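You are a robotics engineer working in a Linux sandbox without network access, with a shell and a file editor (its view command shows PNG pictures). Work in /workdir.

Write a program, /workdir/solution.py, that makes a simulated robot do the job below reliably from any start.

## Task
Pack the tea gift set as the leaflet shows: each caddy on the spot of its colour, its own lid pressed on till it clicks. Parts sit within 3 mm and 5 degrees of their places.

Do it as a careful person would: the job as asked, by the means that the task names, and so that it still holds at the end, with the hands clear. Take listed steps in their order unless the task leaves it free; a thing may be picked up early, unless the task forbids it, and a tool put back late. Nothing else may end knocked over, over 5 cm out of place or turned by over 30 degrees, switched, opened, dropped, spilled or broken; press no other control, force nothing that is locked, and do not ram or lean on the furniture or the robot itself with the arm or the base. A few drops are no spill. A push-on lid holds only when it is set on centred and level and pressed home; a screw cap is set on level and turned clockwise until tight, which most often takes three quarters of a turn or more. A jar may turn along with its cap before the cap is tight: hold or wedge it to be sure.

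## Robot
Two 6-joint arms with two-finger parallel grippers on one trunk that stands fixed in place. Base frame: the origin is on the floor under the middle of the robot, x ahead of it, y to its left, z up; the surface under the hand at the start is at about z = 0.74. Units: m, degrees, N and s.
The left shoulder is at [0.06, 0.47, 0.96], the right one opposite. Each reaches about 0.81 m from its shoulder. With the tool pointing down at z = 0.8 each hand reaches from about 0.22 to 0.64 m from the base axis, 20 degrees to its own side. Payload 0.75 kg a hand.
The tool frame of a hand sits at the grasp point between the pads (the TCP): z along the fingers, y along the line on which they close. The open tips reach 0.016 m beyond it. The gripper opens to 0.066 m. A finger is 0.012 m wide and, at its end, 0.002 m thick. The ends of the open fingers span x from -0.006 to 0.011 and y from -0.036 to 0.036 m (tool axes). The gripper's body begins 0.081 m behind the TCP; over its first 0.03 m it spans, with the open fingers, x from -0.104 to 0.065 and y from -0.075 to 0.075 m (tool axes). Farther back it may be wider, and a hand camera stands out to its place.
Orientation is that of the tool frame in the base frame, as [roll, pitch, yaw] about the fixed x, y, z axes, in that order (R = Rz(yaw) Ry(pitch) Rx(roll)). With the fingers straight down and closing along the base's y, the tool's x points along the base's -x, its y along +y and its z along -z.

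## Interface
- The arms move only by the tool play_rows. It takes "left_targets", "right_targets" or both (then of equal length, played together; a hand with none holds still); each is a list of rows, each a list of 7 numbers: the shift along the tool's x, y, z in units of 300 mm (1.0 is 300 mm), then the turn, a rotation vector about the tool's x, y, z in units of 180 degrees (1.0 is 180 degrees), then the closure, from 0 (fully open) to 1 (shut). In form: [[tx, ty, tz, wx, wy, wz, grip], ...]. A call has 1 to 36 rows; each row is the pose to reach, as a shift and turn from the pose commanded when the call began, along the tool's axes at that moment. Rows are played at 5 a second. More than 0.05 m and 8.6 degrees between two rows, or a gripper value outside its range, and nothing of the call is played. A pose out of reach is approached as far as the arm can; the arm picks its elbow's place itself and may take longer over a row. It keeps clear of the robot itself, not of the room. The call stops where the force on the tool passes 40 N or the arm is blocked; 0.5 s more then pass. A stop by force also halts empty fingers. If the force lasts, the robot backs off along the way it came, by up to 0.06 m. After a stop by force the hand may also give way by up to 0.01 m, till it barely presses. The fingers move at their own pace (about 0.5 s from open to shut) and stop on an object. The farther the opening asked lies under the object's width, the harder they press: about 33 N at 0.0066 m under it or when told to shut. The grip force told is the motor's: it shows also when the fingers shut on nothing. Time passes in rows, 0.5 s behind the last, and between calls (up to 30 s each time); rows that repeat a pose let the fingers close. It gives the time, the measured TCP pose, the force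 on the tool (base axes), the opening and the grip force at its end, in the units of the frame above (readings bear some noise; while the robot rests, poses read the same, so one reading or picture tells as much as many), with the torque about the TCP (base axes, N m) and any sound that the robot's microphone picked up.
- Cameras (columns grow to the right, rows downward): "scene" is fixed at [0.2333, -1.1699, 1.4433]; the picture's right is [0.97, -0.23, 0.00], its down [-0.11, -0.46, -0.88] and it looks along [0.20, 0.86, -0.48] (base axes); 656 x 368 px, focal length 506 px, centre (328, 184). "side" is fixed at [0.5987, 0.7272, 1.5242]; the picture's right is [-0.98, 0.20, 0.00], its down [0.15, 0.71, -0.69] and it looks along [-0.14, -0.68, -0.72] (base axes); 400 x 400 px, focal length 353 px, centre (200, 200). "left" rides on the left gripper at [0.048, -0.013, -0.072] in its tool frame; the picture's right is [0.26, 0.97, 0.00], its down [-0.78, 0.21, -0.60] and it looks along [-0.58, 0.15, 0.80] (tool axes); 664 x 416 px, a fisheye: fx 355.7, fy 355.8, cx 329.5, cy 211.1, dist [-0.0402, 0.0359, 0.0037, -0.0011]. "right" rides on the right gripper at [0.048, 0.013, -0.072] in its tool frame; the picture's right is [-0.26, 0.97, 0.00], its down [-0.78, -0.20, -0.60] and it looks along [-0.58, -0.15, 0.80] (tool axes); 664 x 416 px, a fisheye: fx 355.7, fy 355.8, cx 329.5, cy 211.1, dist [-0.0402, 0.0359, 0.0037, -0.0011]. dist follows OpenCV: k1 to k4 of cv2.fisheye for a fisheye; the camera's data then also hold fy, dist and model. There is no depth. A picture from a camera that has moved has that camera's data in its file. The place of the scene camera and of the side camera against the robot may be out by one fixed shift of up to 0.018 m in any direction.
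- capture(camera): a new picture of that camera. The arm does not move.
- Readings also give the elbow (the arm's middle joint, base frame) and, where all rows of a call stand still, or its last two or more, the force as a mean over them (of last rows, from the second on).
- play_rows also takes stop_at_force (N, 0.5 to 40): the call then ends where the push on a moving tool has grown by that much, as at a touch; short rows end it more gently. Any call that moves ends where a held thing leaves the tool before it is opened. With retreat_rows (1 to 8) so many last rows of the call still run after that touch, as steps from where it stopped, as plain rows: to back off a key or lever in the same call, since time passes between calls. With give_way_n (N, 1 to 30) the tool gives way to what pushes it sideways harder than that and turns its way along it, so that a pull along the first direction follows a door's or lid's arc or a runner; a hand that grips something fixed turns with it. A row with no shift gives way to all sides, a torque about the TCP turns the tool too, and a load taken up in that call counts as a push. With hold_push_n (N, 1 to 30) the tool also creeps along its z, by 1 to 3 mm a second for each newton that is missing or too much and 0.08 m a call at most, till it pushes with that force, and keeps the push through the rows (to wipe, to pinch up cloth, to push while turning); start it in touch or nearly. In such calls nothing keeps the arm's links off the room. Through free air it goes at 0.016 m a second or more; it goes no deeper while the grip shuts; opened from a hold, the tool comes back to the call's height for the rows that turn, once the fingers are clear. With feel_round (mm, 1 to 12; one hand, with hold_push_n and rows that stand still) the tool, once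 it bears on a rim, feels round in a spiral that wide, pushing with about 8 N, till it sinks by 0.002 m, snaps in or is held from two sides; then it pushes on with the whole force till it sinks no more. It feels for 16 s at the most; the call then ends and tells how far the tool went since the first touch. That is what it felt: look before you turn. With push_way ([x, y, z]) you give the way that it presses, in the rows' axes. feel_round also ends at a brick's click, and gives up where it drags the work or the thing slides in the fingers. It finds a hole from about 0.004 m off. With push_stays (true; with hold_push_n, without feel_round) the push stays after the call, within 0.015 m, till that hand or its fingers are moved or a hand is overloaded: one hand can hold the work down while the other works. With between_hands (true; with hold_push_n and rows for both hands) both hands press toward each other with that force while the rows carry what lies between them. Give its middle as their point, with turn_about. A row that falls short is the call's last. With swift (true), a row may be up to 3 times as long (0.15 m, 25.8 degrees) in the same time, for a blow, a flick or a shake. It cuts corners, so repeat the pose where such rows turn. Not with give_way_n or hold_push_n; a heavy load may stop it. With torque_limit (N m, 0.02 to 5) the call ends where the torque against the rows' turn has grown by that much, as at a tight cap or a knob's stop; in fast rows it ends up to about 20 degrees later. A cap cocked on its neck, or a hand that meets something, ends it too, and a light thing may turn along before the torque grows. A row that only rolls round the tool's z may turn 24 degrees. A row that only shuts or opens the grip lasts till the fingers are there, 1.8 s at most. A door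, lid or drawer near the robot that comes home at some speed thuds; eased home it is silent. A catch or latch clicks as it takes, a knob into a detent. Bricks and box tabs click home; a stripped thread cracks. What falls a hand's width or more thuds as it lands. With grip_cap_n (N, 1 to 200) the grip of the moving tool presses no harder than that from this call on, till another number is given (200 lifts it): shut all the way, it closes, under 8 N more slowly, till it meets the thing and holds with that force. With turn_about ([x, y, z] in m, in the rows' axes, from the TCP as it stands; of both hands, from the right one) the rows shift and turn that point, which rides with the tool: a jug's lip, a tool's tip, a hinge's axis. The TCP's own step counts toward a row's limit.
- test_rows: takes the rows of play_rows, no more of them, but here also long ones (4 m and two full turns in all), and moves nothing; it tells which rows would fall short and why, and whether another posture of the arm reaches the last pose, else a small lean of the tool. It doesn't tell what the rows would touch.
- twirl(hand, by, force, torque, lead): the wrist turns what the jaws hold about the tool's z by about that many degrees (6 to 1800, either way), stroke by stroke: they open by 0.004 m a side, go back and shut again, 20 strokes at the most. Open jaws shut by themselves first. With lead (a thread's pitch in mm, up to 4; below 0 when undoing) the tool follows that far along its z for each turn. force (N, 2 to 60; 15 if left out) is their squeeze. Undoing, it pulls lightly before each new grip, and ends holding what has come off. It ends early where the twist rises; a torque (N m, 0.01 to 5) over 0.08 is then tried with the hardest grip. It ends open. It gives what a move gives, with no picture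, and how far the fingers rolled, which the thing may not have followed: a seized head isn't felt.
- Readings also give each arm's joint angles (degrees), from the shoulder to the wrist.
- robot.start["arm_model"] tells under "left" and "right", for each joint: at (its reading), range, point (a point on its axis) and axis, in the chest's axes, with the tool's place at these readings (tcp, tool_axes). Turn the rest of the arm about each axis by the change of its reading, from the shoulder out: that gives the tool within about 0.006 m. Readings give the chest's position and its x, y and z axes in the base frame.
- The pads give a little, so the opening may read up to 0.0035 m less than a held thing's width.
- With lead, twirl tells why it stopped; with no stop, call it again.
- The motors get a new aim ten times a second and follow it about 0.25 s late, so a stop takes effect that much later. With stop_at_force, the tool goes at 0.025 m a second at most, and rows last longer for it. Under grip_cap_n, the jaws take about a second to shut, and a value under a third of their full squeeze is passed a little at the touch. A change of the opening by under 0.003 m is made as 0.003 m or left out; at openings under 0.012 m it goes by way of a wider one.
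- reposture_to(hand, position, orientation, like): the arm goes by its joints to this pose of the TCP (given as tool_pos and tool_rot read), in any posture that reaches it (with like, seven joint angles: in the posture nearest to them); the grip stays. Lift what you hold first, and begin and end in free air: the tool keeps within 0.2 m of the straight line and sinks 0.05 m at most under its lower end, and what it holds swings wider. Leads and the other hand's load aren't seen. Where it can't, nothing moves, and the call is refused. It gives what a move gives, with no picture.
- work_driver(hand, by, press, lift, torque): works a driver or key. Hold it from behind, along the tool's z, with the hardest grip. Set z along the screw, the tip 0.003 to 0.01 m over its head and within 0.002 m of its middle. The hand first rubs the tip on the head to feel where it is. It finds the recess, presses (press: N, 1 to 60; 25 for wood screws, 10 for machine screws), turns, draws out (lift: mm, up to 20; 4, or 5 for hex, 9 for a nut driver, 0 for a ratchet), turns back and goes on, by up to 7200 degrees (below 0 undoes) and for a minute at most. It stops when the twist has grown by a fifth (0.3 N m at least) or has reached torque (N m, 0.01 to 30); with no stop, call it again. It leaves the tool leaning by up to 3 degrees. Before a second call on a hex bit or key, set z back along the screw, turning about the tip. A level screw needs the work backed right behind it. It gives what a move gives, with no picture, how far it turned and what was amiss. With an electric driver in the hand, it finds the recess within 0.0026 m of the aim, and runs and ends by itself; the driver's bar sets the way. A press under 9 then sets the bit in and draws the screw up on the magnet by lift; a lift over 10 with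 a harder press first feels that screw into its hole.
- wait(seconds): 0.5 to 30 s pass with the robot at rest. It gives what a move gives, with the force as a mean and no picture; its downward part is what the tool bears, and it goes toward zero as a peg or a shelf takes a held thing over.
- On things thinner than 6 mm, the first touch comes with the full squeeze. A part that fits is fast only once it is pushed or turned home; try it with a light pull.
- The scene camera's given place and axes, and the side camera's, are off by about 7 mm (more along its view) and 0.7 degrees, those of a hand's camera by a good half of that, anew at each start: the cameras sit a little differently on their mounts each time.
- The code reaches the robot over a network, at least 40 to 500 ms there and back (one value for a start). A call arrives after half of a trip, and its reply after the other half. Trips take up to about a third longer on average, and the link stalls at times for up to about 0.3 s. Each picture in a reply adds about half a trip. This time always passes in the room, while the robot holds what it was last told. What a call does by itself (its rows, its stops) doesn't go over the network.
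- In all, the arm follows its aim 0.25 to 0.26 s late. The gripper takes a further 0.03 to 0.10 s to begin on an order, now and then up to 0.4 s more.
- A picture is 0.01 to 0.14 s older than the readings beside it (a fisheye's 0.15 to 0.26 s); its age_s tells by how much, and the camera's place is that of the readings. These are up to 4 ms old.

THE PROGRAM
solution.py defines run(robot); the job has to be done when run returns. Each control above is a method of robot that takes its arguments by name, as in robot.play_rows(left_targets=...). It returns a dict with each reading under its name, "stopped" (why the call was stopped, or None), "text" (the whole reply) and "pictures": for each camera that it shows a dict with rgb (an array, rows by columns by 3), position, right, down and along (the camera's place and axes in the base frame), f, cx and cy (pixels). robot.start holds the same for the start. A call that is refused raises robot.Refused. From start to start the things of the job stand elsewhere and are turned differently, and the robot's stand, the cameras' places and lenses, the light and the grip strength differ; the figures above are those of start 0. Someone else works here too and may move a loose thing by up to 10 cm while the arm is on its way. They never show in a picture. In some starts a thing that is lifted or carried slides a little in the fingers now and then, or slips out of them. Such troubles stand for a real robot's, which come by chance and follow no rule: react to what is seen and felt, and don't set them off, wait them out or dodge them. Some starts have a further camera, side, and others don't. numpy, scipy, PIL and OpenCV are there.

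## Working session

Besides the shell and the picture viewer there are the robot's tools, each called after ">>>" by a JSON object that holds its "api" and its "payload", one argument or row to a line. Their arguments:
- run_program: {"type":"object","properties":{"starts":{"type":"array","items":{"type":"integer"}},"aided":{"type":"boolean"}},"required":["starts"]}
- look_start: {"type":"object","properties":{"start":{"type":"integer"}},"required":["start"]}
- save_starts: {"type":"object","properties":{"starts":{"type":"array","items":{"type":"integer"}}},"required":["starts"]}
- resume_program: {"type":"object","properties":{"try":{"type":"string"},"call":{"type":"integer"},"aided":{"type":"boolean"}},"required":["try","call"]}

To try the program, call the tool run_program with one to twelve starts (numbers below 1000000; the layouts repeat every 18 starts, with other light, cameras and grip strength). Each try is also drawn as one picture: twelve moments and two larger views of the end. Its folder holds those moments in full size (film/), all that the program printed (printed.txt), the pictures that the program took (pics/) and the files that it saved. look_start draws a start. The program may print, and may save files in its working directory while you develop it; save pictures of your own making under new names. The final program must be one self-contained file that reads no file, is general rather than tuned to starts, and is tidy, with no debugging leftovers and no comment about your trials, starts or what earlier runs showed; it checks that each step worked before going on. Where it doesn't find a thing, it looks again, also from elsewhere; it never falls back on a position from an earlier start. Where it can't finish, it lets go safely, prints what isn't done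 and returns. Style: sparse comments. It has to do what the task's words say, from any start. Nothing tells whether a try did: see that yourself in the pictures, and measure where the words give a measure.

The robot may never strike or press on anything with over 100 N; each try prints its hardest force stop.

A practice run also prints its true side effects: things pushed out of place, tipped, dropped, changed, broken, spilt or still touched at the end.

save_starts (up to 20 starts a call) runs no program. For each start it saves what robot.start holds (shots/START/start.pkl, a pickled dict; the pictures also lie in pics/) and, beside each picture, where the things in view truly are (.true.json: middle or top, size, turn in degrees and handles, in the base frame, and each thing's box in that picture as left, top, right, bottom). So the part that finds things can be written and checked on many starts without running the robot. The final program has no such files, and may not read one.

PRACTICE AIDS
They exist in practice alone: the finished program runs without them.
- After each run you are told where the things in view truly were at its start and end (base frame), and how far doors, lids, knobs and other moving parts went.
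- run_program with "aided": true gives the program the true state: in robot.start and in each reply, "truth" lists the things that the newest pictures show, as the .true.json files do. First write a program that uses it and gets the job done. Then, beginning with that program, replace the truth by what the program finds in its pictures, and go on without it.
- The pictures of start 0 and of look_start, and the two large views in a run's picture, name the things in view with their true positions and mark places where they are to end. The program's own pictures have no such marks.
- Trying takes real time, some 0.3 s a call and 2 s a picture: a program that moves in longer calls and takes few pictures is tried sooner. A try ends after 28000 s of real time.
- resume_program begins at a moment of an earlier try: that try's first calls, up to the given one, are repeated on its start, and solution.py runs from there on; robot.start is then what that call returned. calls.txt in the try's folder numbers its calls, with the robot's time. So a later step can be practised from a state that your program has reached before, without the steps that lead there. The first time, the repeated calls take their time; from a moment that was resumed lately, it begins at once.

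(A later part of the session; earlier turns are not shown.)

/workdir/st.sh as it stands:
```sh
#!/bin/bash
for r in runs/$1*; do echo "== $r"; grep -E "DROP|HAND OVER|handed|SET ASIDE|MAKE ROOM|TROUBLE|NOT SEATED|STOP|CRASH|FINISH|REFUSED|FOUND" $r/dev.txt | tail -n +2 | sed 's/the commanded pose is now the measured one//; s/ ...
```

>>> {"api": "run_program", "payload": {
  "starts": [2013,1063,1068,1069,1064,1065,2020,2021,2022,2023],
  "aided": true
}}

```text
start 2013: the program ran to its end; ended at 1115 s after 562 calls; force stops 0; side effects: none; picture: runs/028_start2013/film.png
truly, at the start (base frame, m): long divider middle [0.485, -0.22, 0.765], turned 0.0 degrees; short divider middle [0.33, -0.02, 0.765], turned -90.0 degrees; short divider middle [0.37, -0.02, 0.765], turned -90.0 degrees; short divider middle [0.41, -0.02, 0.765], turned -90.0 degrees; green tea caddy middle [0.626, 0.309, 0.778], turned 163.0 degrees; tea cup middle [0.605, 0.195, 0.773], turned -90.0 degrees; blue tea caddy middle [0.45, 0.285, 0.778], turned -174.0 degrees; tea cup middle [0.6, 0.474, 0.764], turned -10.0 degrees; orange tea caddy middle [0.309, 0.127, 0.778], turned 97.0 degrees; tea cup middle [0.445, 0.195, 0.773], turned -90.0 degrees; black tea caddy middle [0.351, 0.301, 0.778], turned -6.0 degrees; tea cup middle [0.365, 0.195, 0.773], turned -90.0 degrees; case cover middle [0.584, -0.363, 0.803], turned 176.0 degrees; green caddy lid middle [0.624, 0.392, 0.756], turned -88.0 degrees; blue caddy lid middle [0.525, 0.365, 0.756], turned 90.0 degrees; orange caddy lid middle [0.524, 0.219, 0.756], turned -157.0 degrees
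truly, at the end (base frame, m): long divider middle [0.535, -0.023, 0.773], turned 90.0 degrees; short divider middle [0.535, -0.09, 0.773], turned 180.0 degrees; short divider middle [0.535, 0.042, 0.773], turned 0.0 degrees; short divider middle [0.535, -0.024, 0.773], turned 180.0 degrees; green tea caddy middle [0.569, 0.075, 0.786], turned 133.0 degrees; tea cup middle [0.503, -0.057, 0.781], turned -105.0 degrees; blue tea caddy middle [0.569, 0.009, 0.786], turned -96.0 degrees; tea cup middle [0.502, -0.123, 0.781], turned -137.0 degrees; orange tea caddy middle [0.568, -0.057, 0.786], turned 67.0 degrees; tea cup middle [0.502, 0.009, 0.781], turned -76.0 degrees; black tea caddy middle [0.569, -0.122, 0.786], turned -51.0 degrees; tea cup middle [0.502, 0.076, 0.781], turned -90.0 degrees; case cover middle [0.535, -0.024, 0.811], turned -90.0 degrees; green caddy lid middle [0.569, 0.075, 0.812], turned -119.0 degrees; blue caddy lid middle [0.569, 0.009, 0.812], turned 149.0 degrees; orange caddy lid middle [0.568, -0.057, 0.812], turned -84.0 degrees

start 1063: the program ran to its end; ended at 1193 s after 605 calls; force stops 0; side effects: none; picture: runs/028_start1063/film.png
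truly, at the start (base frame, m): long divider middle [0.485, -0.27, 0.765], turned 0.0 degrees; short divider middle [0.33, -0.07, 0.765], turned -90.0 degrees; short divider middle [0.37, -0.07, 0.765], turned -90.0 degrees; short divider middle [0.41, -0.07, 0.765], turned -90.0 degrees; green tea caddy middle [0.445, 0.267, 0.778], turned 146.0 degrees; tea cup middle [0.603, 0.164, 0.773], turned 12.0 degrees; blue tea caddy middle [0.679, 0.299, 0.775], turned -165.0 degrees; tea cup middle [0.399, 0.438, 0.763], turned -15.0 degrees; orange tea caddy middle [0.441, 0.151, 0.778], turned -26.0 degrees; tea cup middle [0.381, 0.043, 0.773], turned 75.0 degrees; black tea caddy middle [0.321, 0.222, 0.778], turned -15.0 degrees; tea cup middle [0.345, -0.186, 0.773], turned 54.0 degrees; case cover middle [0.518, -0.457, 0.803], turned 172.0 degrees; green caddy lid middle [0.534, 0.313, 0.756], turned -122.0 degrees; blue caddy lid middle [0.466, 0.4, 0.752], turned -1.0 degrees; orange caddy lid middle [0.579, 0.395, 0.753], turned 111.0 degrees
truly, at the end (base frame, m): long divider middle [0.539, -0.07, 0.773], turned 90.0 degrees; short divider middle [0.539, -0.136, 0.773], turned 180.0 degrees; short divider middle [0.538, -0.071, 0.773], turned 180.0 degrees; short divider middle [0.538, -0.005, 0.773], turned 180.0 degrees; green tea caddy middle [0.572, 0.028, 0.786], turned 88.0 degrees; tea cup middle [0.506, 0.028, 0.781], turned -2.0 degrees; blue tea caddy middle [0.572, -0.038, 0.786], turned 167.0 degrees; tea cup middle [0.506, -0.17, 0.781], turned -144.0 degrees; orange tea caddy middle [0.571, -0.103, 0.786], turned -39.0 degrees; tea cup middle [0.507, -0.037, 0.781], turned 61.0 degrees; black tea caddy middle [0.57, -0.169, 0.786],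 turned -27.0 degrees; tea cup middle [0.506, -0.104, 0.781], turned 54.0 degrees; case cover middle [0.54, -0.07, 0.811], turned -90.0 degrees; green caddy lid middle [0.572, 0.028, 0.812], turned 178.0 degrees; blue caddy lid middle [0.572, -0.038, 0.812], turned -136.0 degrees; orange caddy lid middle [0.571, -0.103, 0.812], turned -42.0 degrees

start 1068: the program ran to its end; ended at 1308 s after 635 calls; force stops 0; side effects: none; picture: runs/028_start1068/film.png
truly, at the start (base frame, m): long divider middle [0.485, -0.32, 0.765], turned 0.0 degrees; short divider middle [0.33, -0.12, 0.765], turned -90.0 degrees; short divider middle [0.37, -0.12, 0.765], turned -90.0 degrees; short divider middle [0.41, -0.12, 0.765], turned -90.0 degrees; green tea caddy middle [0.531, 0.121, 0.778], turned 15.0 degrees; tea cup middle [0.634, 0.095, 0.773], turned 38.0 degrees; blue tea caddy middle [0.528, 0.345, 0.775], turned 176.0 degrees; tea cup middle [0.618, 0.35, 0.765], turned -116.0 degrees; orange tea caddy middle [0.405, -0.011, 0.778], turned -6.0 degrees; tea cup middle [0.445, 0.095, 0.773], turned -90.0 degrees; black tea caddy middle [0.335, 0.124, 0.778], turned 39.0 degrees; tea cup middle [0.333, 0.051, 0.773], turned -4.0 degrees; case cover middle [0.45, -0.524, 0.803], turned 33.0 degrees; green caddy lid middle [0.661, 0.19, 0.756], turned 169.0 degrees; blue caddy lid middle [0.349, 0.214, 0.756], turned 155.0 degrees; orange caddy lid middle [0.49, 0.198, 0.756], turned 160.0 degrees
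truly, at the end (base frame, m): long divider middle [0.538, -0.121, 0.773], turned 90.0 degrees; short divider middle [0.539, -0.186, 0.773], turned -180.0 degrees; short divider middle [0.538, -0.121, 0.773], turned -180.0 degrees; short divider middle [0.538, -0.055, 0.773], turned -180.0 degrees; green tea caddy middle [0.571, -0.021, 0.786], turned 75.0 degrees; tea cup middle [0.505, -0.153, 0.781], turned 24.0 degrees; blue tea caddy middle [0.571, -0.087, 0.786], turned 100.0 degrees; tea cup middle [0.506, -0.219, 0.781], turned 169.0 degrees; orange tea caddy middle [0.57, -0.154, 0.786], turned -7.0 degrees; tea cup middle [0.506, -0.022, 0.781], turned -91.0 degrees; black tea caddy middle [0.571, -0.219, 0.786], turned 23.0 degrees; tea cup middle [0.505, -0.088, 0.781], turned -19.0 degrees; case cover middle [0.539, -0.12, 0.811], turned 90.0 degrees; green caddy lid middle [0.571, -0.021, 0.812], turned 124.0 degrees; blue caddy lid middle [0.571, -0.087, 0.812], turned 109.0 degrees; orange caddy lid middle [0.57, -0.154, 0.812], turned 98.0 degrees

start 1069: the program ran to its end; ended at 1308 s after 623 calls; force stops 0; side effects: none; picture: runs/028_start1069/film.png
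truly, at the start (base frame, m): long divider middle [0.535, -0.32, 0.765], turned 0.0 degrees; short divider middle [0.38, -0.12, 0.765], turned -90.0 degrees; short divider middle [0.42, -0.12, 0.765], turned -90.0 degrees; short divider middle [0.46, -0.12, 0.765], turned -90.0 degrees; green tea caddy middle [0.655, 0.18, 0.778], turned -90.0 degrees; tea cup middle [0.667, 0.08, 0.773], turned 178.0 degrees; blue tea caddy middle [0.647, 0.344, 0.775], turned -85.0 degrees; tea cup middle [0.575, 0.095, 0.773], turned -90.0 degrees; orange tea caddy middle [0.469, 0.016, 0.778], turned 156.0 degrees; tea cup middle [0.443, 0.108, 0.773], turned -90.0 degrees; black tea caddy middle [0.357, 0.191, 0.778], turned 90.0 degrees; tea cup middle [0.366, 0.086, 0.773], turned -36.0 degrees; case cover middle [0.587, -0.532, 0.803], turned 113.0 degrees; green caddy lid middle [0.692, 0.262, 0.756], turned -159.0 degrees; blue caddy lid middle [0.546, 0.235, 0.756], turned 57.0 degrees; orange caddy lid middle [0.471, 0.254, 0.756], turned 7.0 degrees
truly, at the end (base frame, m): long divider middle [0.589, -0.12, 0.773], turned 90.0 degrees; short divider middle [0.589, -0.186, 0.773], turned 180.0 degrees; short divider middle [0.589, -0.12, 0.773], turned -180.0 degrees; short divider middle [0.589, -0.054, 0.773], turned 180.0 degrees; green tea caddy middle [0.623, -0.022, 0.786], turned -150.0 degrees; tea cup middle [0.557, -0.087, 0.781], turned 179.0 degrees; blue tea caddy middle [0.622, -0.086, 0.786], turned -130.0 degrees; tea cup middle [0.557, -0.022, 0.781], turned -105.0 degrees; orange tea caddy middle [0.622, -0.153, 0.786], turned 155.0 degrees; tea cup middle [0.556, -0.152, 0.781], turned -102.0 degrees; black tea caddy middle [0.622, -0.219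, 0.786], turned 75.0 degrees; tea cup middle [0.557, -0.219, 0.781], turned -51.0 degrees; case cover middle [0.588, -0.121, 0.811], turned -90.0 degrees; green caddy lid middle [0.623, -0.022, 0.812], turned 139.0 degrees; blue caddy lid middle [0.622, -0.086, 0.812], turned 42.0 degrees; orange caddy lid middle [0.622, -0.153, 0.812], turned -23.0 degrees

start 1064: the program ran to its end; ended at 1510 s after 747 calls; force stops 0; side effects: none; picture: runs/028_start1064/film.png
truly, at the start (base frame, m): long divider middle [0.485, -0.22, 0.765], turned 0.0 degrees; short divider middle [0.33, -0.02, 0.765], turned -90.0 degrees; short divider middle [0.37, -0.02, 0.765], turned -90.0 degrees; short divider middle [0.41, -0.02, 0.765], turned -90.0 degrees; green tea caddy middle [0.605, 0.28, 0.778], turned -90.0 degrees; tea cup middle [0.589, 0.176, 0.773], turned -80.0 degrees; blue tea caddy middle [0.525, 0.28, 0.778], turned -90.0 degrees; tea cup middle [0.373, 0.449, 0.764], turned 15.0 degrees; orange tea caddy middle [0.388, 0.29, 0.778], turned 0.0 degrees; tea cup middle [0.362, 0.373, 0.773], turned 165.0 degrees; black tea caddy middle [0.361, 0.122, 0.778], turned 43.0 degrees; tea cup middle [0.349, 0.215, 0.773], turned -141.0 degrees; case cover middle [0.474, -0.38, 0.803], turned -15.0 degrees; green caddy lid middle [0.643, 0.436, 0.754], turned 112.0 degrees; blue caddy lid middle [0.517, 0.396, 0.756], turned 52.0 degrees; orange caddy lid middle [0.445, 0.365, 0.756], turned 90.0 degrees
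truly, at the end (base frame, m): long divider middle [0.537, -0.021, 0.773], turned 90.0 degrees; short divider middle [0.536, -0.088, 0.773], turned 180.0 degrees; short divider middle [0.537, 0.045, 0.773], turned 0.0 degrees; short divider middle [0.536, -0.022, 0.773], turned 180.0 degrees; green tea caddy middle [0.572, 0.077, 0.786], turned -121.0 degrees; tea cup middle [0.504, 0.012, 0.781], turned -95.0 degrees; blue tea caddy middle [0.569, 0.012, 0.786], turned 164.0 degrees; tea cup middle [0.504, -0.12, 0.781], turned -45.0 degrees; orange tea caddy middle [0.568, -0.055, 0.786], turned -33.0 degrees; tea cup middle [0.504, 0.078, 0.781], turned 135.0 degrees; black tea caddy middle [0.57, -0.12, 0.786], turned 27.0 degrees; tea cup middle [0.505, -0.052, 0.781], turned 131.0 degrees; case cover middle [0.537, -0.022, 0.811], turned 90.0 degrees; green caddy lid middle [0.572, 0.077, 0.812], turned 36.0 degrees; blue caddy lid middle [0.569, 0.012, 0.812], turned -69.0 degrees; orange caddy lid middle [0.568, -0.055, 0.812], turned -30.0 degrees

start 1065: the program ran to its end; ended at 1496 s after 694 calls; force stops 0; side effects: none; picture: runs/028_start1065/film.png
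truly, at the start (base frame, m): long divider middle [0.535, -0.22, 0.765], turned 0.0 degrees; short divider middle [0.38, -0.02, 0.765], turned -90.0 degrees; short divider middle [0.42, -0.02, 0.765], turned -90.0 degrees; short divider middle [0.46, -0.02, 0.765], turned -90.0 degrees; green tea caddy middle [0.692, 0.453, 0.773], turned -26.0 degrees; tea cup middle [0.764, 0.34, 0.763], turned -106.0 degrees; blue tea caddy middle [0.605, 0.446, 0.774], turned -66.0 degrees; tea cup middle [0.642, 0.176, 0.773], turned 141.0 degrees; orange tea caddy middle [0.491, 0.296, 0.778], turned 14.0 degrees; tea cup middle [0.36, 0.16, 0.773], turned -115.0 degrees; black tea caddy middle [0.574, 0.275, 0.778], turned -62.0 degrees; tea cup middle [0.377, 0.263, 0.773], turned 159.0 degrees; case cover middle [0.527, -0.434, 0.803], turned -74.0 degrees; green caddy lid middle [0.657, 0.262, 0.756], turned 3.0 degrees; blue caddy lid middle [0.442, 0.107, 0.756], turned -39.0 degrees; orange caddy lid middle [0.468, 0.399, 0.756], turned 165.0 degrees
truly, at the end (base frame, m): long divider middle [0.588, -0.02, 0.773], turned 90.0 degrees; short divider middle [0.588, -0.086, 0.773], turned -180.0 degrees; short divider middle [0.588, 0.046, 0.773], turned 0.0 degrees; short divider middle [0.587, -0.02, 0.773], turned -180.0 degrees; green tea caddy middle [0.622, 0.079, 0.786], turned -87.0 degrees; tea cup middle [0.555, -0.118, 0.781], turned 126.0 degrees; blue tea caddy middle [0.621, 0.012, 0.786], turned 159.0 degrees; tea cup middle [0.555, 0.013, 0.781], turned 126.0 degrees; orange tea caddy middle [0.622, -0.053, 0.786], turned -33.0 degrees; tea cup middle [0.555, -0.053, 0.781], turned -130.0 degrees; black tea caddy middle [0.621, -0.118, 0.786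], turned -107.0 degrees; tea cup middle [0.556, 0.079, 0.781], turned 115.0 degrees; case cover middle [0.588, -0.02, 0.811], turned 90.0 degrees; green caddy lid middle [0.622, 0.079, 0.812], turned -12.0 degrees; blue caddy lid middle [0.621, 0.012, 0.812], turned -129.0 degrees; orange caddy lid middle [0.622, -0.053, 0.812], turned 102.0 degrees

start 2020: the program ran to its end; ended at 1484 s after 669 calls; force stops 0; side effects: none; picture: runs/028_start2020/film.png
truly, at the start (base frame, m): long divider middle [0.485, -0.22, 0.765], turned 0.0 degrees; short divider middle [0.33, -0.02, 0.765], turned -90.0 degrees; short divider middle [0.37, -0.02, 0.765], turned -90.0 degrees; short divider middle [0.41, -0.02, 0.765], turned -90.0 degrees; green tea caddy middle [0.592, 0.28, 0.778], turned 1.0 degrees; tea cup middle [0.633, 0.198, 0.773], turned 177.0 degrees; blue tea caddy middle [0.644, 0.361, 0.778], turned -146.0 degrees; tea cup middle [0.517, 0.235, 0.773], turned -25.0 degrees; orange tea caddy middle [0.568, 0.444, 0.775], turned 83.0 degrees; tea cup middle [0.425, 0.261, 0.773], turned 140.0 degrees; black tea caddy middle [0.316, 0.099, 0.778], turned 166.0 degrees; tea cup middle [0.33, 0.173, 0.773], turned 163.0 degrees; case cover middle [0.434, -0.406, 0.803], turned -121.0 degrees; green caddy lid middle [0.652, 0.446, 0.752], turned -28.0 degrees; blue caddy lid middle [0.518, 0.319, 0.756], turned 14.0 degrees; orange caddy lid middle [0.331, 0.25, 0.756], turned -71.0 degrees
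truly, at the end (base frame, m): long divider middle [0.539, -0.021, 0.773], turned 90.0 degrees; short divider middle [0.539, -0.086, 0.773], turned 180.0 degrees; short divider middle [0.539, 0.046, 0.773], turned 0.0 degrees; short divider middle [0.539, -0.02, 0.773], turned 180.0 degrees; green tea caddy middle [0.573, 0.078, 0.786], turned -29.0 degrees; tea cup middle [0.506, 0.013, 0.781], turned 163.0 degrees; blue tea caddy middle [0.573, 0.013, 0.786], turned -176.0 degrees; tea cup middle [0.506, 0.079, 0.781], turned -40.0 degrees; orange tea caddy middle [0.572, -0.053, 0.786], turned 9.0 degrees; tea cup middle [0.425, 0.261, 0.773], turned 140.0 degrees; black tea caddy middle [0.573, -0.119, 0.786], turned 151.0 degrees; tea cup middle [0.506, -0.053, 0.781], turned -106.0 degrees; case cover middle [0.434, -0.406, 0.803], turned -121.0 degrees; green caddy lid middle [0.573, 0.078, 0.812], turned -118.0 degrees; blue caddy lid middle [0.573, 0.013, 0.812], turned 29.0 degrees; orange caddy lid middle [0.572, -0.053, 0.812], turned -27.0 degrees
Stopped: there is no way to pack the long divider. Not packed: long divider, cup, cover.

start 2021: the program ran to its end; ended at 1392 s after 649 calls; force stops 0; side effects: none; picture: runs/028_start2021/film.png
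truly, at the start (base frame, m): long divider middle [0.485, -0.22, 0.765], turned 0.0 degrees; short divider middle [0.33, -0.02, 0.765], turned -90.0 degrees; short divider middle [0.37, -0.02, 0.765], turned -90.0 degrees; short divider middle [0.41, -0.02, 0.765], turned -90.0 degrees; green tea caddy middle [0.615, 0.31, 0.778], turned -131.0 degrees; tea cup middle [0.638, 0.199, 0.773], turned 134.0 degrees; blue tea caddy middle [0.346, 0.369, 0.778], turned 169.0 degrees; tea cup middle [0.478, 0.186, 0.773], turned -76.0 degrees; orange tea caddy middle [0.445, 0.28, 0.778], turned -90.0 degrees; tea cup middle [0.394, 0.105, 0.773], turned -23.0 degrees; black tea caddy middle [0.414, 0.453, 0.773], turned -55.0 degrees; tea cup middle [0.349, 0.249, 0.773], turned 43.0 degrees; case cover middle [0.509, -0.43, 0.803], turned 77.0 degrees; green caddy lid middle [0.622, 0.435, 0.755], turned -96.0 degrees; blue caddy lid middle [0.509, 0.425, 0.756], turned 95.0 degrees; orange caddy lid middle [0.309, 0.144, 0.756], turned -59.0 degrees
truly, at the end (base frame, m): long divider middle [0.537, -0.023, 0.773], turned 90.0 degrees; short divider middle [0.537, -0.089, 0.773], turned -180.0 degrees; short divider middle [0.537, 0.043, 0.773], turned 0.0 degrees; short divider middle [0.538, -0.023, 0.773], turned -180.0 degrees; green tea caddy middle [0.57, 0.075, 0.786], turned -162.0 degrees; tea cup middle [0.504, 0.075, 0.781], turned 119.0 degrees; blue tea caddy middle [0.57, 0.01, 0.786], turned 78.0 degrees; tea cup middle [0.505, -0.056, 0.781], turned 14.0 degrees; orange tea caddy middle [0.571, -0.056, 0.786], turned -136.0 degrees; tea cup middle [0.505, 0.01, 0.781], turned -23.0 degrees; black tea caddy middle [0.571, -0.123, 0.786], turned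 -146.0 degrees; tea cup middle [0.505, -0.122, 0.781], turned 13.0 degrees; case cover middle [0.537, -0.024, 0.811], turned -90.0 degrees; green caddy lid middle [0.57, 0.075, 0.812], turned 174.0 degrees; blue caddy lid middle [0.57, 0.01, 0.812], turned 155.0 degrees; orange caddy lid middle [0.571, -0.056, 0.812], turned -90.0 degrees

start 2022: the program ran to its end; ended at 1226 s after 572 calls; force stops 0; side effects: none; picture: runs/028_start2022/film.png
truly, at the start (base frame, m): long divider middle [0.485, -0.32, 0.765], turned 0.0 degrees; short divider middle [0.33, -0.12, 0.765], turned -90.0 degrees; short divider middle [0.37, -0.12, 0.765], turned -90.0 degrees; short divider middle [0.41, -0.12, 0.765], turned -90.0 degrees; green tea caddy middle [0.531, 0.121, 0.778], turned 15.0 degrees; tea cup middle [0.634, 0.095, 0.773], turned 38.0 degrees; blue tea caddy middle [0.528, 0.345, 0.775], turned 176.0 degrees; tea cup middle [0.618, 0.35, 0.765], turned -116.0 degrees; orange tea caddy middle [0.405, -0.011, 0.778], turned -6.0 degrees; tea cup middle [0.445, 0.095, 0.773], turned -90.0 degrees; black tea caddy middle [0.335, 0.124, 0.778], turned 39.0 degrees; tea cup middle [0.333, 0.051, 0.773], turned -4.0 degrees; case cover middle [0.45, -0.524, 0.803], turned 33.0 degrees; green caddy lid middle [0.661, 0.19, 0.756], turned 169.0 degrees; blue caddy lid middle [0.349, 0.214, 0.756], turned 155.0 degrees; orange caddy lid middle [0.49, 0.198, 0.756], turned 160.0 degrees
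truly, at the end (base frame, m): long divider middle [0.538, -0.121, 0.773], turned 90.0 degrees; short divider middle [0.538, -0.187, 0.773], turned 180.0 degrees; short divider middle [0.538, -0.121, 0.773], turned 180.0 degrees; short divider middle [0.538, -0.055, 0.773], turned 180.0 degrees; green tea caddy middle [0.572, -0.021, 0.786], turned 75.0 degrees; tea cup middle [0.505, -0.154, 0.781], turned 24.0 degrees; blue tea caddy middle [0.573, -0.088, 0.786], turned 100.0 degrees; tea cup middle [0.505, -0.219, 0.781], turned 169.0 degrees; orange tea caddy middle [0.573, -0.153, 0.786], turned -6.0 degrees; tea cup middle [0.505, -0.021, 0.781], turned -90.0 degrees; black tea caddy middle [0.572, -0.219, 0.786], turned 24.0 degrees; tea cup middle [0.506, -0.088, 0.781], turned -19.0 degrees; case cover middle [0.538, -0.121, 0.811], turned 90.0 degrees; green caddy lid middle [0.572, -0.021, 0.812], turned 169.0 degrees; blue caddy lid middle [0.573, -0.088, 0.812], turned 109.0 degrees; orange caddy lid middle [0.573, -0.153, 0.812], turned 100.0 degrees

start 2023: the program ran to its end; ended at 1345 s after 725 calls; force stops 0; side effects: none; picture: runs/028_start2023/film.png
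truly, at the start (base frame, m): long divider middle [0.535, -0.32, 0.765], turned 0.0 degrees; short divider middle [0.38, -0.12, 0.765], turned -90.0 degrees; short divider middle [0.42, -0.12, 0.765], turned -90.0 degrees; short divider middle [0.46, -0.12, 0.765], turned -90.0 degrees; green tea caddy middle [0.655, 0.18, 0.778], turned -90.0 degrees; tea cup middle [0.667, 0.08, 0.773], turned 178.0 degrees; blue tea caddy middle [0.647, 0.344, 0.775], turned -85.0 degrees; tea cup middle [0.575, 0.095, 0.773], turned -90.0 degrees; orange tea caddy middle [0.469, 0.016, 0.778], turned 156.0 degrees; tea cup middle [0.443, 0.108, 0.773], turned -90.0 degrees; black tea caddy middle [0.357, 0.191, 0.778], turned 90.0 degrees; tea cup middle [0.366, 0.086, 0.773], turned -36.0 degrees; case cover middle [0.587, -0.532, 0.803], turned 113.0 degrees; green caddy lid middle [0.692, 0.262, 0.756], turned -159.0 degrees; blue caddy lid middle [0.546, 0.235, 0.756], turned 57.0 degrees; orange caddy lid middle [0.471, 0.254, 0.756], turned 7.0 degrees
truly, at the end (base frame, m): long divider middle [0.588, -0.121, 0.773], turned 90.0 degrees; short divider middle [0.587, -0.187, 0.773], turned 180.0 degrees; short divider middle [0.587, -0.121, 0.773], turned 180.0 degrees; short divider middle [0.588, -0.055, 0.773], turned 180.0 degrees; green tea caddy middle [0.622, -0.022, 0.786], turned 75.0 degrees; tea cup middle [0.555, -0.087, 0.781], turned -138.0 degrees; blue tea caddy middle [0.621, -0.088, 0.786], turned -128.0 degrees; tea cup middle [0.555, -0.021, 0.781], turned -105.0 degrees; orange tea caddy middle [0.622, -0.154, 0.786], turned 156.0 degrees; tea cup middle [0.555, -0.154, 0.781], turned -106.0 degrees; black tea caddy middle [0.62, -0.22, 0.786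], turned 90.0 degrees; tea cup middle [0.554, -0.22, 0.781], turned -53.0 degrees; case cover middle [0.588, -0.121, 0.811], turned -90.0 degrees; green caddy lid middle [0.622, -0.022, 0.812], turned 157.0 degrees; blue caddy lid middle [0.621, -0.088, 0.812], turned 27.0 degrees; orange caddy lid middle [0.622, -0.154, 0.812], turned -19.0 degrees
```

```bash
cd /workdir && ./st.sh 028 170 24 | grep -v truth; grep -E "AUDIT|NOT SEATED|TRAY" runs/028_start2020/dev.txt | cut -c1-330 | head -12
```

```text
== runs/028_start1063
[546 1056s] DROP cover row 28 of 33 at [537. -71. 940.]
[546 1056s] TROUBLE the right arm was stopped on its way
[553 1072s] FOUND [('cover', 527, -64, 13)] missing [] 9s
[603 1180s] FINISH MB 613 unfilled [] failures 1 lag [[[-0.1, -0.3, -0.0, -0.1, -0.2, -0.1], [-0.0, 0.0, 0.1, 0.1, -0.0, 0.1]], [[0.1, -0.0, -0.1, -0.1, -0.0, -0.0], [0.0
== runs/028_start1064
[221 473s] TROUBLE something has moved
[227 484s] FOUND [('green ca', 553, 336, 0)] missing [] 0s
[543 1033s] NOT SEATED blue caddy [2.7 0.1 0.1] 45/56 est-true [2.9 1.7 1.8] tilt 0.1/0
[581 1111s] DROP cover row 23 of 34 at [ 520.  -39. 1001.]
[581 1111s] TROUBLE the right arm was stopped on its way
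[588 1123s] FOUND [] missing ['cover'] 7s
[603 1161s] FOUND [] missing ['cover'] 13s
[620 1210s] FOUND [('cover', 529, -105, 12)] missing [] 15s
[630 1244s] STOP row 10 (right hand): the held thing left the tool; 
[630 1244s] TROUBLE the right arm was stopped on its way
[637 1257s] FOUND [('cover', 562, -204, 29)] missing [] 8s
[670 1348s] NOT SEATED blue caddy [7.3 0.1 0. ] 50/59 est-true [2.2 1.2 1.8] tilt 0.0/0
[705 1418s] STOP row 5 (right hand): the held thing left the tool; 
[705 1418s] TROUBLE the lift was stopped
[712 1431s] FOUND [('cover', 477, -379, 0)] missing [] 1s
[745 1498s] FINISH MB 612 unfilled [] failures 4 lag [[[-0.3, -0.3, 0.4, -0.2, -0.4, -0.2], [-0.1, 0.0, 0.5, -0.2, -0.2, 0.1]], [[-0.0, -0.2, 0.3, -0.0, -0.2, -0.1], [0.1
== runs/028_start1065
[383 783s] TROUBLE the black lid needs another grip
[565 1159s] DROP cover row 31 of 36 at [ 598. -133. 1074.]
[565 1159s] TROUBLE the right arm was stopped on its way
[572 1175s] FOUND [] missing ['cover'] 8s
[589 1222s] FOUND [] missing ['cover'] 10s
[606 1268s] FOUND [('cover', 634, -189, 29)] missing [] 17s
[635 1364s] NOT SEATED orange caddy [3.1 0.1 0. ] 30/44 est-true [ 1.6 -0.2  1.8] tilt 0.0/0
[692 1483s] FINISH MB 613 unfilled [] failures 2 lag [[[-0.1, -0.2, -0.1, -0.0, -0.0, -0.0], [-0.0, 0.1, -0.1, 0.1, 0.0, 0.1]], [[0.0, -0.0, 0.0, -0.1, -0.0, -0.1], [0.0,
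== runs/028_start1068
[383 754s] TROUBLE something has moved
[389 765s] FOUND [('cup', 530, 86, 0)] missing [] 1s
[525 1041s] DROP cover row 22 of 28 at [ 539. -117.  945.]
[525 1041s] TROUBLE the right arm was stopped on its way
[532 1054s] FOUND [] missing ['cover'] 8s
[549 1095s] FOUND [('cover', 519, -134, 17)] missing [] 15s
[577 1186s] NOT SEATED black caddy [3.3 0.1 0. ] 36/37 est-true [ 1.8 -0.5  1.8] tilt 0.0/0
[633 1295s] FINISH MB 613 unfilled [] failures 2 lag [[[-0.1, -0.3, 0.1, 0.0, -0.1, 0.0], [0.0, 0.1, 0.0, 0.1, 0.1, 0.1]], [[0.0, -0.1, -0.1, -0.1, -0.0, 0.0], [0.0, 0.0,
== runs/028_start1069
[191 430s] TROUBLE something has moved
[200 452s] FOUND [('cup', 370, 86, 1)] missing [] 0s
[264 569s] TROUBLE the green lid needs another grip
[271 592s] MAKE ROOM green lid
[271 592s] TROUBLE there is no way to pack the green lid
[278 608s] FOUND [('green li', 629, 247, 0)] missing [] 1s
[286 638s] TROUBLE the green lid needs another grip
[561 1164s] DROP cover row 31 of 36 at [ 573. -206. 1073.]
[561 1164s] TROUBLE the right arm was stopped on its way
[568 1178s] FOUND [('cover', 604, -247, 15)] missing [] 9s
[621 1294s] FINISH MB 613 unfilled [] failures 6 lag [[[-0.1, -0.2, 0.0, -0.1, 0.0, -0.1], [-0.0, 0.0, -0.0, 0.1, 0.3, 0.1]], [[0.0, -0.0, -0.1, 0.1, 0.0, -0.1], [0.0, 0.
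== runs/028_start2013
[560 1102s] FINISH MB 613 unfilled [] failures 0 lag [[[-0.1, -0.1, 0.0, 0.0, -0.1, -0.1], [-0.0, 0.0, 0.1, 0.2, 0.0, 0.1]], [[-0.1, -0.1, 0.2, -0.0, -0.2, -0.2], [-0.1, 
== runs/028_start2020
[149 353s] TROUBLE something has moved
[155 364s] FOUND [('cup', 573, 190, 0)] missing [] 0s
[331 695s] NOT SEATED orange caddy [3.1 0.1 0. ] 37/57 est-true [0.5 0.2 1.8] tilt 0.0/0
[331 695s] TROUBLE the orange caddy doesn't sit in its place
[426 843s] TROUBLE the black lid needs another grip
[559 1073s] TROUBLE something has moved
[567 1087s] FOUND [('cup', 419, 260, 0)] missing [] 1s
[577 1125s] NOT SEATED long divider [6.  3.8 3.2] 10/32 est-true [-5.   0.5 -0. ] tilt 1.6/0
[584 1145s] FOUND [('long div', 543, -22, 100)] missing [] 8s
[584 1145s] MAKE ROOM long divider
[584 1145s] TROUBLE there is no way to pack the long divider
[590 1163s] FOUND [('long div', 546, -26, 91)] missing [] 8s
[596 1199s] MAKE ROOM long divider
[596 1199s] TROUBLE there is no way to pack the long divider
[602 1209s] FOUND [('long div', 548, -19, 84)] missing [] 9s
[608 1243s] MAKE ROOM long divider
[608 1243s] TROUBLE there is no way to pack the long divider
[614 1254s] FOUND [('long div', 539, -21, 104)] missing [] 6s
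[620 1287s] MAKE ROOM long divider
[620 1287s] TROUBLE there is no way to pack the long divider
[626 1298s] FOUND [('long div', 548, -19, 84)] missing [] 10s
[632 1334s] MAKE ROOM long divider
[632 1334s] TROUBLE there is no way to pack the long divider
[638 1344s] FOUND [('long div', 547, -7, 62)] missing [] 11s
== runs/028_start2021
[145 358s] TROUBLE the short divider can't be set down in this grip
[145 358s] SET ASIDE short divider
[647 1379s] FINISH MB 613 unfilled [] failures 1 lag [[[0.1, -0.2, 0.1, -0.1, -0.1, 0.0], [0.1, 0.0, 0.0, 0.1, 0.1, 0.2]], [[-0.0, -0.3, 0.4, -0.0, -0.4, -0.2], [0.1, -0.
== runs/028_start2022
[570 1211s] FINISH MB 612 unfilled [] failures 0 lag [[[-0.0, -0.4, 0.1, -0.1, -0.1, -0.1], [0.0, 0.0, 0.1, 0.1, 0.1, 0.1]], [[0.0, -0.1, -0.0, -0.2, -0.1, -0.0], [0.1, 0
== runs/028_start2023
[162 379s] TROUBLE the green caddy can't be set down in this grip
[162 379s] SET ASIDE green caddy
[477 935s] STOP row 4 (left hand): the held thing left the tool; 
[477 935s] TROUBLE the left arm was stopped on its way
[484 945s] FOUND [('cup', 580, 103, 0)] missing [] 1s
[723 1332s] FINISH MB 613 unfilled [] failures 2 lag [[[-0.0, -0.3, 0.1, -0.1, -0.1, -0.1], [0.0, -0.0, 0.2, 0.1, 0.2, 0.1]], [[0.2, 0.2, -0.6, -0.0, 0.0, -0.1], [0.2, 0.
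[160 382s] AUDIT [('long di', 0.7, '76/95'), ('short d', 1.3, '29/64'), ('short d', 0.8, '62/91'), ('short d', 0.9, '58/61')]
[331 695s] NOT SEATED orange caddy [3.1 0.1 0. ] 37/57 est-true [0.5 0.2 1.8] tilt 0.0/0
[336 712s] AUDIT [('long di', 0.8, '67/112'), ('short d', 1.2, '24/49'), ('short d', 0.8, '31/50'), ('short d', 0.8, '28/39'), ('green c', 1.1, '7/11'), ('blue ca', 0.5, '34/51'), ('orange ', 2.6, '29/34'), ('black c', 0.8, '12/33')]
[433 865s] AUDIT [('long di', 0.8, '50/103'), ('short d', 1.2, '26/29'), ('short d', 0.8, '30/49'), ('short d', 0.8, '23/40'), ('green c', 1.4, '13/16'), ('blue ca', 0.1, '33/48'), ('orange ', 0.2, '26/29'), ('black c', 0.5, '17/36')]
[577 1125s] NOT SEATED long divider [6.  3.8 3.2] 10/32 est-true [-5.   0.5 -0. ] tilt 1.6/0
[577 1125s] AUDIT [('long di', 6.0, '10/32'), ('short d', 0.8, '11/19'), ('short d', 0.8, '31/35'), ('short d', 0.8, '27/31'), ('green c', 1.2, '36/37'), ('blue ca', 0.3, '36/43'), ('orange ', 0.2, '16/22'), ('black c', 1.2, '4/8'), ('cup', 0.6, '92/126'), ('cup', 0.1, '112/144'), ('cup', 0.4, '95/112')]
[596 1199s] AUDIT [('long di', 13.8, '7/13'), ('short d', 0.9, '33/35'), ('short d', 0.9, '32/39'), ('short d', 0.8, '11/19'), ('green c', 1.3, '0/0'), ('blue ca', 0.6, '32/45'), ('orange ', 0.4, '30/33'), ('black c', 1.4, '18/30'), ('cup', 0.5, '71/114'), ('cup', 0.1, '85/105'), ('cup', 0.5, '86/94')]
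[608 1243s] AUDIT [('long di', 20.9, '13/16'), ('short d', 0.9, '32/37'), ('short d', 0.9, '33/41'), ('short d', 0.8, '11/22'), ('green c', 1.2, '0/0'), ('blue ca', 0.5, '33/47'), ('orange ', 0.4, '33/37'), ('black c', 1.3, '19/25'), ('cup', 0.5, '77/119'), ('cup', 0.2, '77/101'), ('cup', 0.4, '83/93')]
[620 1287s] AUDIT [('long di', 5.4, '21/34'), ('short d', 0.9, '34/36'), ('short d', 0.9, '29/39'), ('short d', 0.8, '11/16'), ('green c', 1.2, '0/0'), ('blue ca', 0.3, '23/39'), ('orange ', 0.2, '28/29'), ('black c', 2.0, '12/24'), ('cup', 0.5, '77/115'), ('cup', 0.2, '75/105'), ('cup', 0.4, '93/108')]
[632 1334s] AUDIT [('long di', 15.3, '8/11'), ('short d', 0.9, '31/32'), ('short d', 0.9, '28/45'), ('short d', 0.8, '11/13'), ('green c', 1.3, '0/0'), ('blue ca', 0.6, '23/46'), ('orange ', 0.2, '31/36'), ('black c', 1.7, '17/27'), ('cup', 0.5, '82/118'), ('cup', 0.1, '80/108'), ('cup', 0.4, '93/110')]
[644 1382s] AUDIT [('long di', 16.8, '9/36'), ('short d', 0.8, '26/33'), ('short d', 0.9, '33/40'), ('short d', 0.8, '16/22'), ('green c', 1.3, '13/14'), ('blue ca', 0.5, '24/37'), ('orange ', 0.5, '25/27'), ('black c', 1.4, '26/33'), ('cup', 0.6, '86/94'), ('cup', 0.2, '92/99'), ('cup', 0.4, '54/62')]
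[656 1431s] AUDIT [('long di', 7.8, '14/20'), ('short d', 0.9, '36/36'), ('short d', 0.9, '30/36'), ('short d', 0.8, '12/16'), ('green c', 1.4, '15/15'), ('blue ca', 0.4, '26/46'), ('orange ', 0.3, '28/34'), ('black c', 1.3, '20/29'), ('cup', 0.5, '66/101'), ('cup', 0.2, '80/97'), ('cup', 0.4, '66/74')]
```

```bash
cd /workdir && awk -F'[][ ]' '$2>=255 && $2<=325' runs/028_start1069/dev.txt | grep -v truth | cut -c1-200 | head -60
```

```text
[255 551s]   settle 1 [ 0.6 -1.3] [0.1 0.2 0.1]
[256 552s]   jaws 64 -> 64.5 0.1 [ 0.6  0.5  0.9 -0.1 -0.3  0.2]
[259 555s]  released 80/87 off [ 1.1  0.3  0.2  0.  -0.  -0. ] est-true [ 1.1 -0.7 -0.2] tilt 0.0/0
[259 555s] SITS black caddy [1.2 0.2 0. ] 80/87 est-true [ 1.1 -0.7 -0.2] tilt 0.0/0
[259 555s] PICK green lid left lean 53 x -7 cost 1.9  open 64 tilt 0 final at [697. 263. 756.] q [-27.  60.  65.  73.  35. -98.]
[262 567s]  watch 43/43 moved [-0.  0. -0. -0. -0. -0.] est-true [ 1.2  0.2 -0.1] tilt 0.1/0
[264 569s]  watch 18/35 moved [-10.1  -5.5  -5.   -0.3  16.2  -0. ] est-true [60.  10.7 -5.3] tilt 16.2/0
[264 569s] TROUBLE the green lid needs another grip
[265 571s]   jaws 66 -> 64.5 0.0 [ 0.5  0.1  0.2 -0.2 -0.1  0.2]
[267 578s]  vantage left tray True [443. -78. 875.]
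[270 592s]  vantage right tray True [ 525. -164.  948.]
[271 592s] AUDIT [('long di', 0.4, '99/111'), ('short d', 0.9, '35/56'), ('short d', 0.1, '44/50'), ('short d', 0.3, '27/33'), ('green c', 0.6, '30/30'), ('blue ca', 0.9, '47/55'), ('orange ', 0.5, '4
[271 592s] MAKE ROOM green lid
[271 592s] TROUBLE there is no way to pack the green lid
[278 608s] FOUND [('green li', 629, 247, 0)] missing [] 1s
[279 614s]  vantage left tray True [516. -52. 874.]
[282 626s]  vantage right tray True [ 511. -146.  957.]
[283 626s] AUDIT [('long di', 0.4, '94/104'), ('short d', 0.9, '48/49'), ('short d', 0.1, '38/49'), ('short d', 0.3, '34/39'), ('green c', 0.9, '5/7'), ('blue ca', 0.8, '57/60'), ('orange ', 0.5, '55/
[283 626s] PICK green lid left lean 53 x -7 cost 2.2  open 64 tilt 0 final at [629. 247. 756.] q [ -6.  59.  68. -69.  55. 113.]
[286 638s]  watch 27/38 moved [  0.    1.   13.1 178.1  -0.1  -0.2] est-true [ 0.2  1.3 -0.9] tilt 178.1/0
[286 638s] TROUBLE the green lid needs another grip
[287 649s]  vantage left tray True [487. -64. 871.]
[290 662s]  vantage right tray True [ 518. -145.  933.]
[291 662s] AUDIT [('long di', 0.4, '92/110'), ('short d', 0.9, '47/54'), ('short d', 0.2, '41/45'), ('short d', 0.4, '36/39'), ('green c', 1.0, '0/0'), ('blue ca', 0.8, '60/64'), ('orange ', 0.5, '56/
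[291 662s] PICK blue lid left lean 10 x 2 cost 2.1  open 64 tilt 0 relay [439.  10. 749.] at [551. 236. 756.] q [-25.  46.  77.  -2.  49.   7.]
[294 673s]  watch 56/57 moved [-0.4  0.1  0.  -0.  -0.   0. ] est-true [ 0.3  0.7 -0.2] tilt 0.1/0
[296 676s]  watch 60/64 moved [-0.   0.1  0.   0.   0.   0. ] est-true [ 0.2  0.8 -0.2] tilt 0.1/0
[297 678s]   settle 1 [ 1.1 -0. ] [ 0.2 -0.   0. ]
[298 679s]   jaws 40 -> 47.1 32.5 [ 0.2 -0.7  0.3 -0.1 -0.  -0.2]
[300 681s]  hold 46/47 moved [-0.4 -0.1 -0.5  0.5 -0.  -0.1] w 47.1 est-true [ 0.2  0.9 -0.7] tilt 0.4/1
[302 686s]  hold 48/48 moved [ 0.  -0.  -0.   0.2  0.1 -0. ] w 47.1 est-true [ 0.2  1.2 -0.8] tilt 0.2/0
[303 689s]   settle 1 [ 2.  -0.9] [ 0.1 -0.1  0. ]
[304 689s]  hold 47/48 moved [ 0.   0.  -0.1  0.1  0.1 -0. ] w 47.1 est-true [ 0.7  1.  -0.8] tilt 0.1/0
[305 691s]   settle 1 [ 1.  -0.6] [0.  0.2 0.1]
[306 692s]   jaws 65 -> 65.0 0.0 [ 0.8 -0.9  0.  -0.2 -0.2 -0.1]
[308 694s]  released 57/59 off [-0.2  0.6 -0.   0.   0.  -0. ] est-true [ 0.3  0.7 -0.1] tilt 0.0/0
[308 694s] PICK blue lid right lean 35 x -3 cost 0.6  open 64 tilt 0 final at [439.  11. 756.] q [ 56.  49.  78. -35.  28.  56.]
[311 707s]  watch 49/49 moved [ 0.  -0.4 -0.   0.   0.   0. ] est-true [ 0.3  0.2 -0.1] tilt 0.0/0
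[313 709s]  watch 58/58 moved [ 0.  -0.  -0.2 -0.   0.  -0. ] est-true [ 0.4  0.2 -0.4] tilt 0.0/0
[314 712s]   settle 1 [0.8 0. ] [-0.2  0.1  0. ]
[315 713s]   jaws 40 -> 46.5 32.3 [ 0.3 -0.3  0.1 -0.  -0.1 -0.1]
[317 715s]  hold 45/45 moved [-0.3  0.  -0.  -0.1 -0.1  0.1] w 46.5 est-true [ 0.7 -0.  -0.3] tilt 0.2/0
[319 719s]  hold 40/44 moved [ 0.  -0.  -0.  -0.1  0.1  0. ] w 46.5 est-true [ 0.4 -0.3 -0.1] tilt 0.2/0
[321 722s]   settle 2 [ 0.4 -0.9] [-0.   0.  -0.1]
[322 722s]  hold 37/43 moved [-0.  -0.   0.1 -0.1 -0.   0. ] w 46.5 est-true [ 0.9 -0.2 -0.6] tilt 0.1/0
[323 726s] TEXT heard: snap
[323 726s]   press 12 [ 0.1 -0.7 -0.7  0.1  0.  -0.1] F [1.49, 0.65, 17.62] q [34. 56. 51. -4. 40.  9.]
[324 727s]   rest [-0.5  0.1  0.2 -0.2  0.2 -0.2]
[325 728s]   jaws 64 -> 64.5 0.1 [ 1.   0.6  1.   0.2 -0.4  0.1]
```

```bash
cd /workdir && awk -F'[][ ]' '$2>=130 && $2<=148' runs/028_start2021/dev.txt | grep -v truth | cut -c1-200 | head -24; echo; awk -F'[][ ]' '$2>=150 && $2<=164' runs/028_start2023/dev.txt | grep -v truth | cut -c1-200 | head -24; echo; grep -B7 -A5 "needs another" runs/028_start2020/dev.txt runs/028_start1065/dev.txt -h | cut -c1-200
```

```text
[130 328s]  hold 93/98 moved [ 0.3 -0.   0.1  0.   0.1 -0. ] w 1.8 est-true [ 1.9  1.7 -0.1] tilt 0.2/0
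[132 331s]  hold 85/91 moved [ 0.   0.   0.3 -0.  -0.2 -0. ] w 1.8 est-true [ 1.5  2.1 -0.2] tilt 0.7/1
[133 336s]   press 3 [ 1.9 -1.1  8.  -0.6 -0.2  0.4] F [-0.59, 2.0, 11.81] q [-48.  59.  45.  17.  67. -54.]
[134 336s]  hold 81/88 moved [ -6.3  -0.4  -5.8   0.4 -10.3   0.1] w 1.8 est-true [ 0.   3.6 -0.6] tilt 10.6/10
[135 340s]   rest [-0.  -0.  -0.3  0.1  0.   0. ]
[136 342s]   press 5 [ 4.3 -0.1 14.1 -1.1 -0.5  0.2] F [-0.63, 2.73, 19.0] q [-48.  58.  47.  17.  65. -54.]
[137 342s]  hold 81/85 moved [-1.2 -0.  -1.2  0.  -2.   0. ] w 1.8 est-true [-0.4  4.2 -0.6] tilt 13.1/13
[138 345s]   rest [ 0.1 -0.7 -0.6 -0.1 -0.  -0.1]
[139 348s]   press 9 [ 5.   0.4 14.1 -1.5  0.   0.5] F [-0.56, 3.82, 22.11] q [-47.  57.  50.  17.  62. -55.]
[140 348s]  hold 80/86 moved [-1.8 -0.  -1.6  0.  -2.7  0. ] w 1.8 est-true [-0.1  4.3 -0.5] tilt 16.0/16
[141 350s]   rest [ 0.  -0.9 -0.  -0.2  0.2 -0.5]
[142 353s]   press 14 [ 6.8  1.3 15.4 -2.5  0.9  1.2] F [0.02, 4.15, 32.35] q [-46.  56.  52.  14.  60. -55.]
[143 353s]  hold 75/85 moved [-0.9 -0.  -0.9  0.  -1.1  0. ] w 2.1 est-true [ 0.8  6.  -0.9] tilt 16.8/17
[144 356s]   rest [-0.3 -1.8 -0.1  0.1  0.1 -0.5]
[145 358s]   settle 1 [ 0.5 -1.3] [-0.1  0.1  0.2]
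[145 358s] TROUBLE the short divider can't be set down in this grip
[145 358s] TROUBLE the short divider can't be set down in this grip
[145 358s] SET ASIDE short divider
[148 376s]  vantage right short divider True [ 343. -127.  887.]

[150 356s]   jaws 20 -> 19.9 0.0 [ 0.6  0.2  0.3 -0.  -0.2  0.1]
[153 358s]  released 39/44 off [-0.8 -0.2  0.2  0.  -0.3 -0.1] est-true [2.1 0.8 0.1] tilt 0.3/0
[153 358s] SITS short divider [0.9 0.2 0.2] 39/44 est-true [ 2.1  0.8 -0. ] tilt 0.1/0
[153 358s] PICK green caddy left lean 53 x -7 cost 2.5  open 64 tilt 0 final at [661. 181. 778.] q [-37.  59.  60.  64.  45. -93.]
[156 372s]  watch 100/103 moved [-0.2  0.1  0.   0.  -0.  -0. ] est-true [1.1 2.1 0.4] tilt 0.1/0
[158 374s]  watch 100/105 moved [-0.4 -0.1  0.   0.  -0.  -0. ] est-true [0.7 2.  0.5] tilt 0.1/0
[159 376s]   settle 1 [ 0.6 -0.9] [-0.2  0.1  0.1]
[160 377s]   jaws 40 -> 46.7 28.8 [ 0.8 -0.3  0.7 -0.2 -0.   0.2]
[162 379s]  hold 53/63 moved [-1.7  0.1  1.   0.  -2.2  0.2] w 46.7 est-true [0.4 2.2 0.8] tilt 2.0/0
[162 379s] TROUBLE the green caddy can't be set down in this grip
[162 379s] TROUBLE the green caddy can't be set down in this grip
[162 379s] TROUBLE the green caddy can't be set down in this grip
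[162 379s] SET ASIDE green caddy

[418 830s]   settle 8 [ 0.5 -0.7] [-0.1 -0.  -0.1]
[419 832s]   jaws 65 -> 64.6 0.1 [-0.4 -0.3 -0.8 -0.1  0.1  0.1]
[422 834s]  released 56/71 off [-0.1 -0.8  0.3 -0.   0.   0. ] est-true [-0.1  0.2  2. ] tilt 0.0/0
[422 834s] SITS green caddy [0.8 0.2 0. ] 56/71 est-true [-0.1  0.2  1.9] tilt 0.0/0
[422 834s] PICK black lid left lean 0 x 4 cost 1.7  open 64 tilt 0 relay [329.  84. 749.] at [306. 333. 756.] q [-30.  17. 135.   2.  27.  -0.]
[424 840s]  watch 38/51 moved [ 0.1 -0.2  0.2  0.4 -1.9 -0. ] 
[426 843s]  watch 48/54 moved [ 1.8 -0.3 -1.5  2.1 11.2  0. ] 
[426 843s] TROUBLE the black lid needs another grip
[427 845s]   jaws 66 -> 64.6 0.0 [-0.8  0.4  0.1  0.2  0.1  0.1]
[429 852s]  vantage left tray True [477.  21. 873.]
[432 865s]  vantage right tray True [459. -49. 916.]
[433 865s] AUDIT [('long di', 0.8, '50/103'), ('short d', 1.2, '26/29'), ('short d', 0.8, '30/49'), ('short d', 0.8, '23/40'), ('green c', 1.4, '13/16'), ('blue ca', 0.1, '33/48'), ('orange ', 0.2, '2
[433 865s] PICK black lid left lean 10 x 2 cost 2.0  open 64 tilt 10 relay [329.  84. 749.] at [309. 332. 754.] q [-29.  17. 134.   2.  27. -15.]
--
[375 770s]   settle 6 [0.5 1.2] [-0.3  0.2 -0.1]
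[376 772s]   jaws 64 -> 64.5 0.1 [ 0.3 -0.6  2.9 -0.2 -0.1 -0.1]
[379 774s]  released 54/68 off [ 0.1 -0.5  0.2 -0.   0.   0. ] est-true [ 1.1 -0.5  1.9] tilt 0.0/0
[379 774s] SITS green caddy [0.5 0.1 0. ] 54/68 est-true [ 1.1 -0.5  1.8] tilt 0.0/0
[379 774s] PICK black lid left lean 0 x 4 cost 1.8  open 64 tilt 1 relay [412.  83. 749.] at [371. 387. 756.] q [-16.  21. 126.   4.  34.   0.]
[381 781s]  watch 41/55 moved [ 0.   0.1  0.1  0.2 -3.1  0. ] 
[383 783s]  watch 55/64 moved [ 1.8 -0.1 -1.6 -0.5 13.7 -0. ] 
[383 783s] TROUBLE the black lid needs another grip
[384 785s]   jaws 66 -> 64.5 0.0 [ 1.1  0.3  0.4  0.1 -0.2  0.1]
[386 793s]  vantage left tray True [534.  38. 869.]
[389 806s]  vantage right tray True [511. -52. 900.]
[390 806s] AUDIT [('long di', 0.7, '130/137'), ('short d', 1.0, '39/42'), ('short d', 1.0, '38/42'), ('short d', 0.6, '30/34'), ('green c', 0.5, '0/0'), ('blue ca', 1.2, '29/42'), ('orange ', 0.4, '35
[390 806s] PICK black lid left lean 10 x 2 cost 2.1  open 64 tilt 11 relay [412.  83. 749.] at [375. 387. 754.] q [-16.  22. 125.   3.  35. -14.]
```

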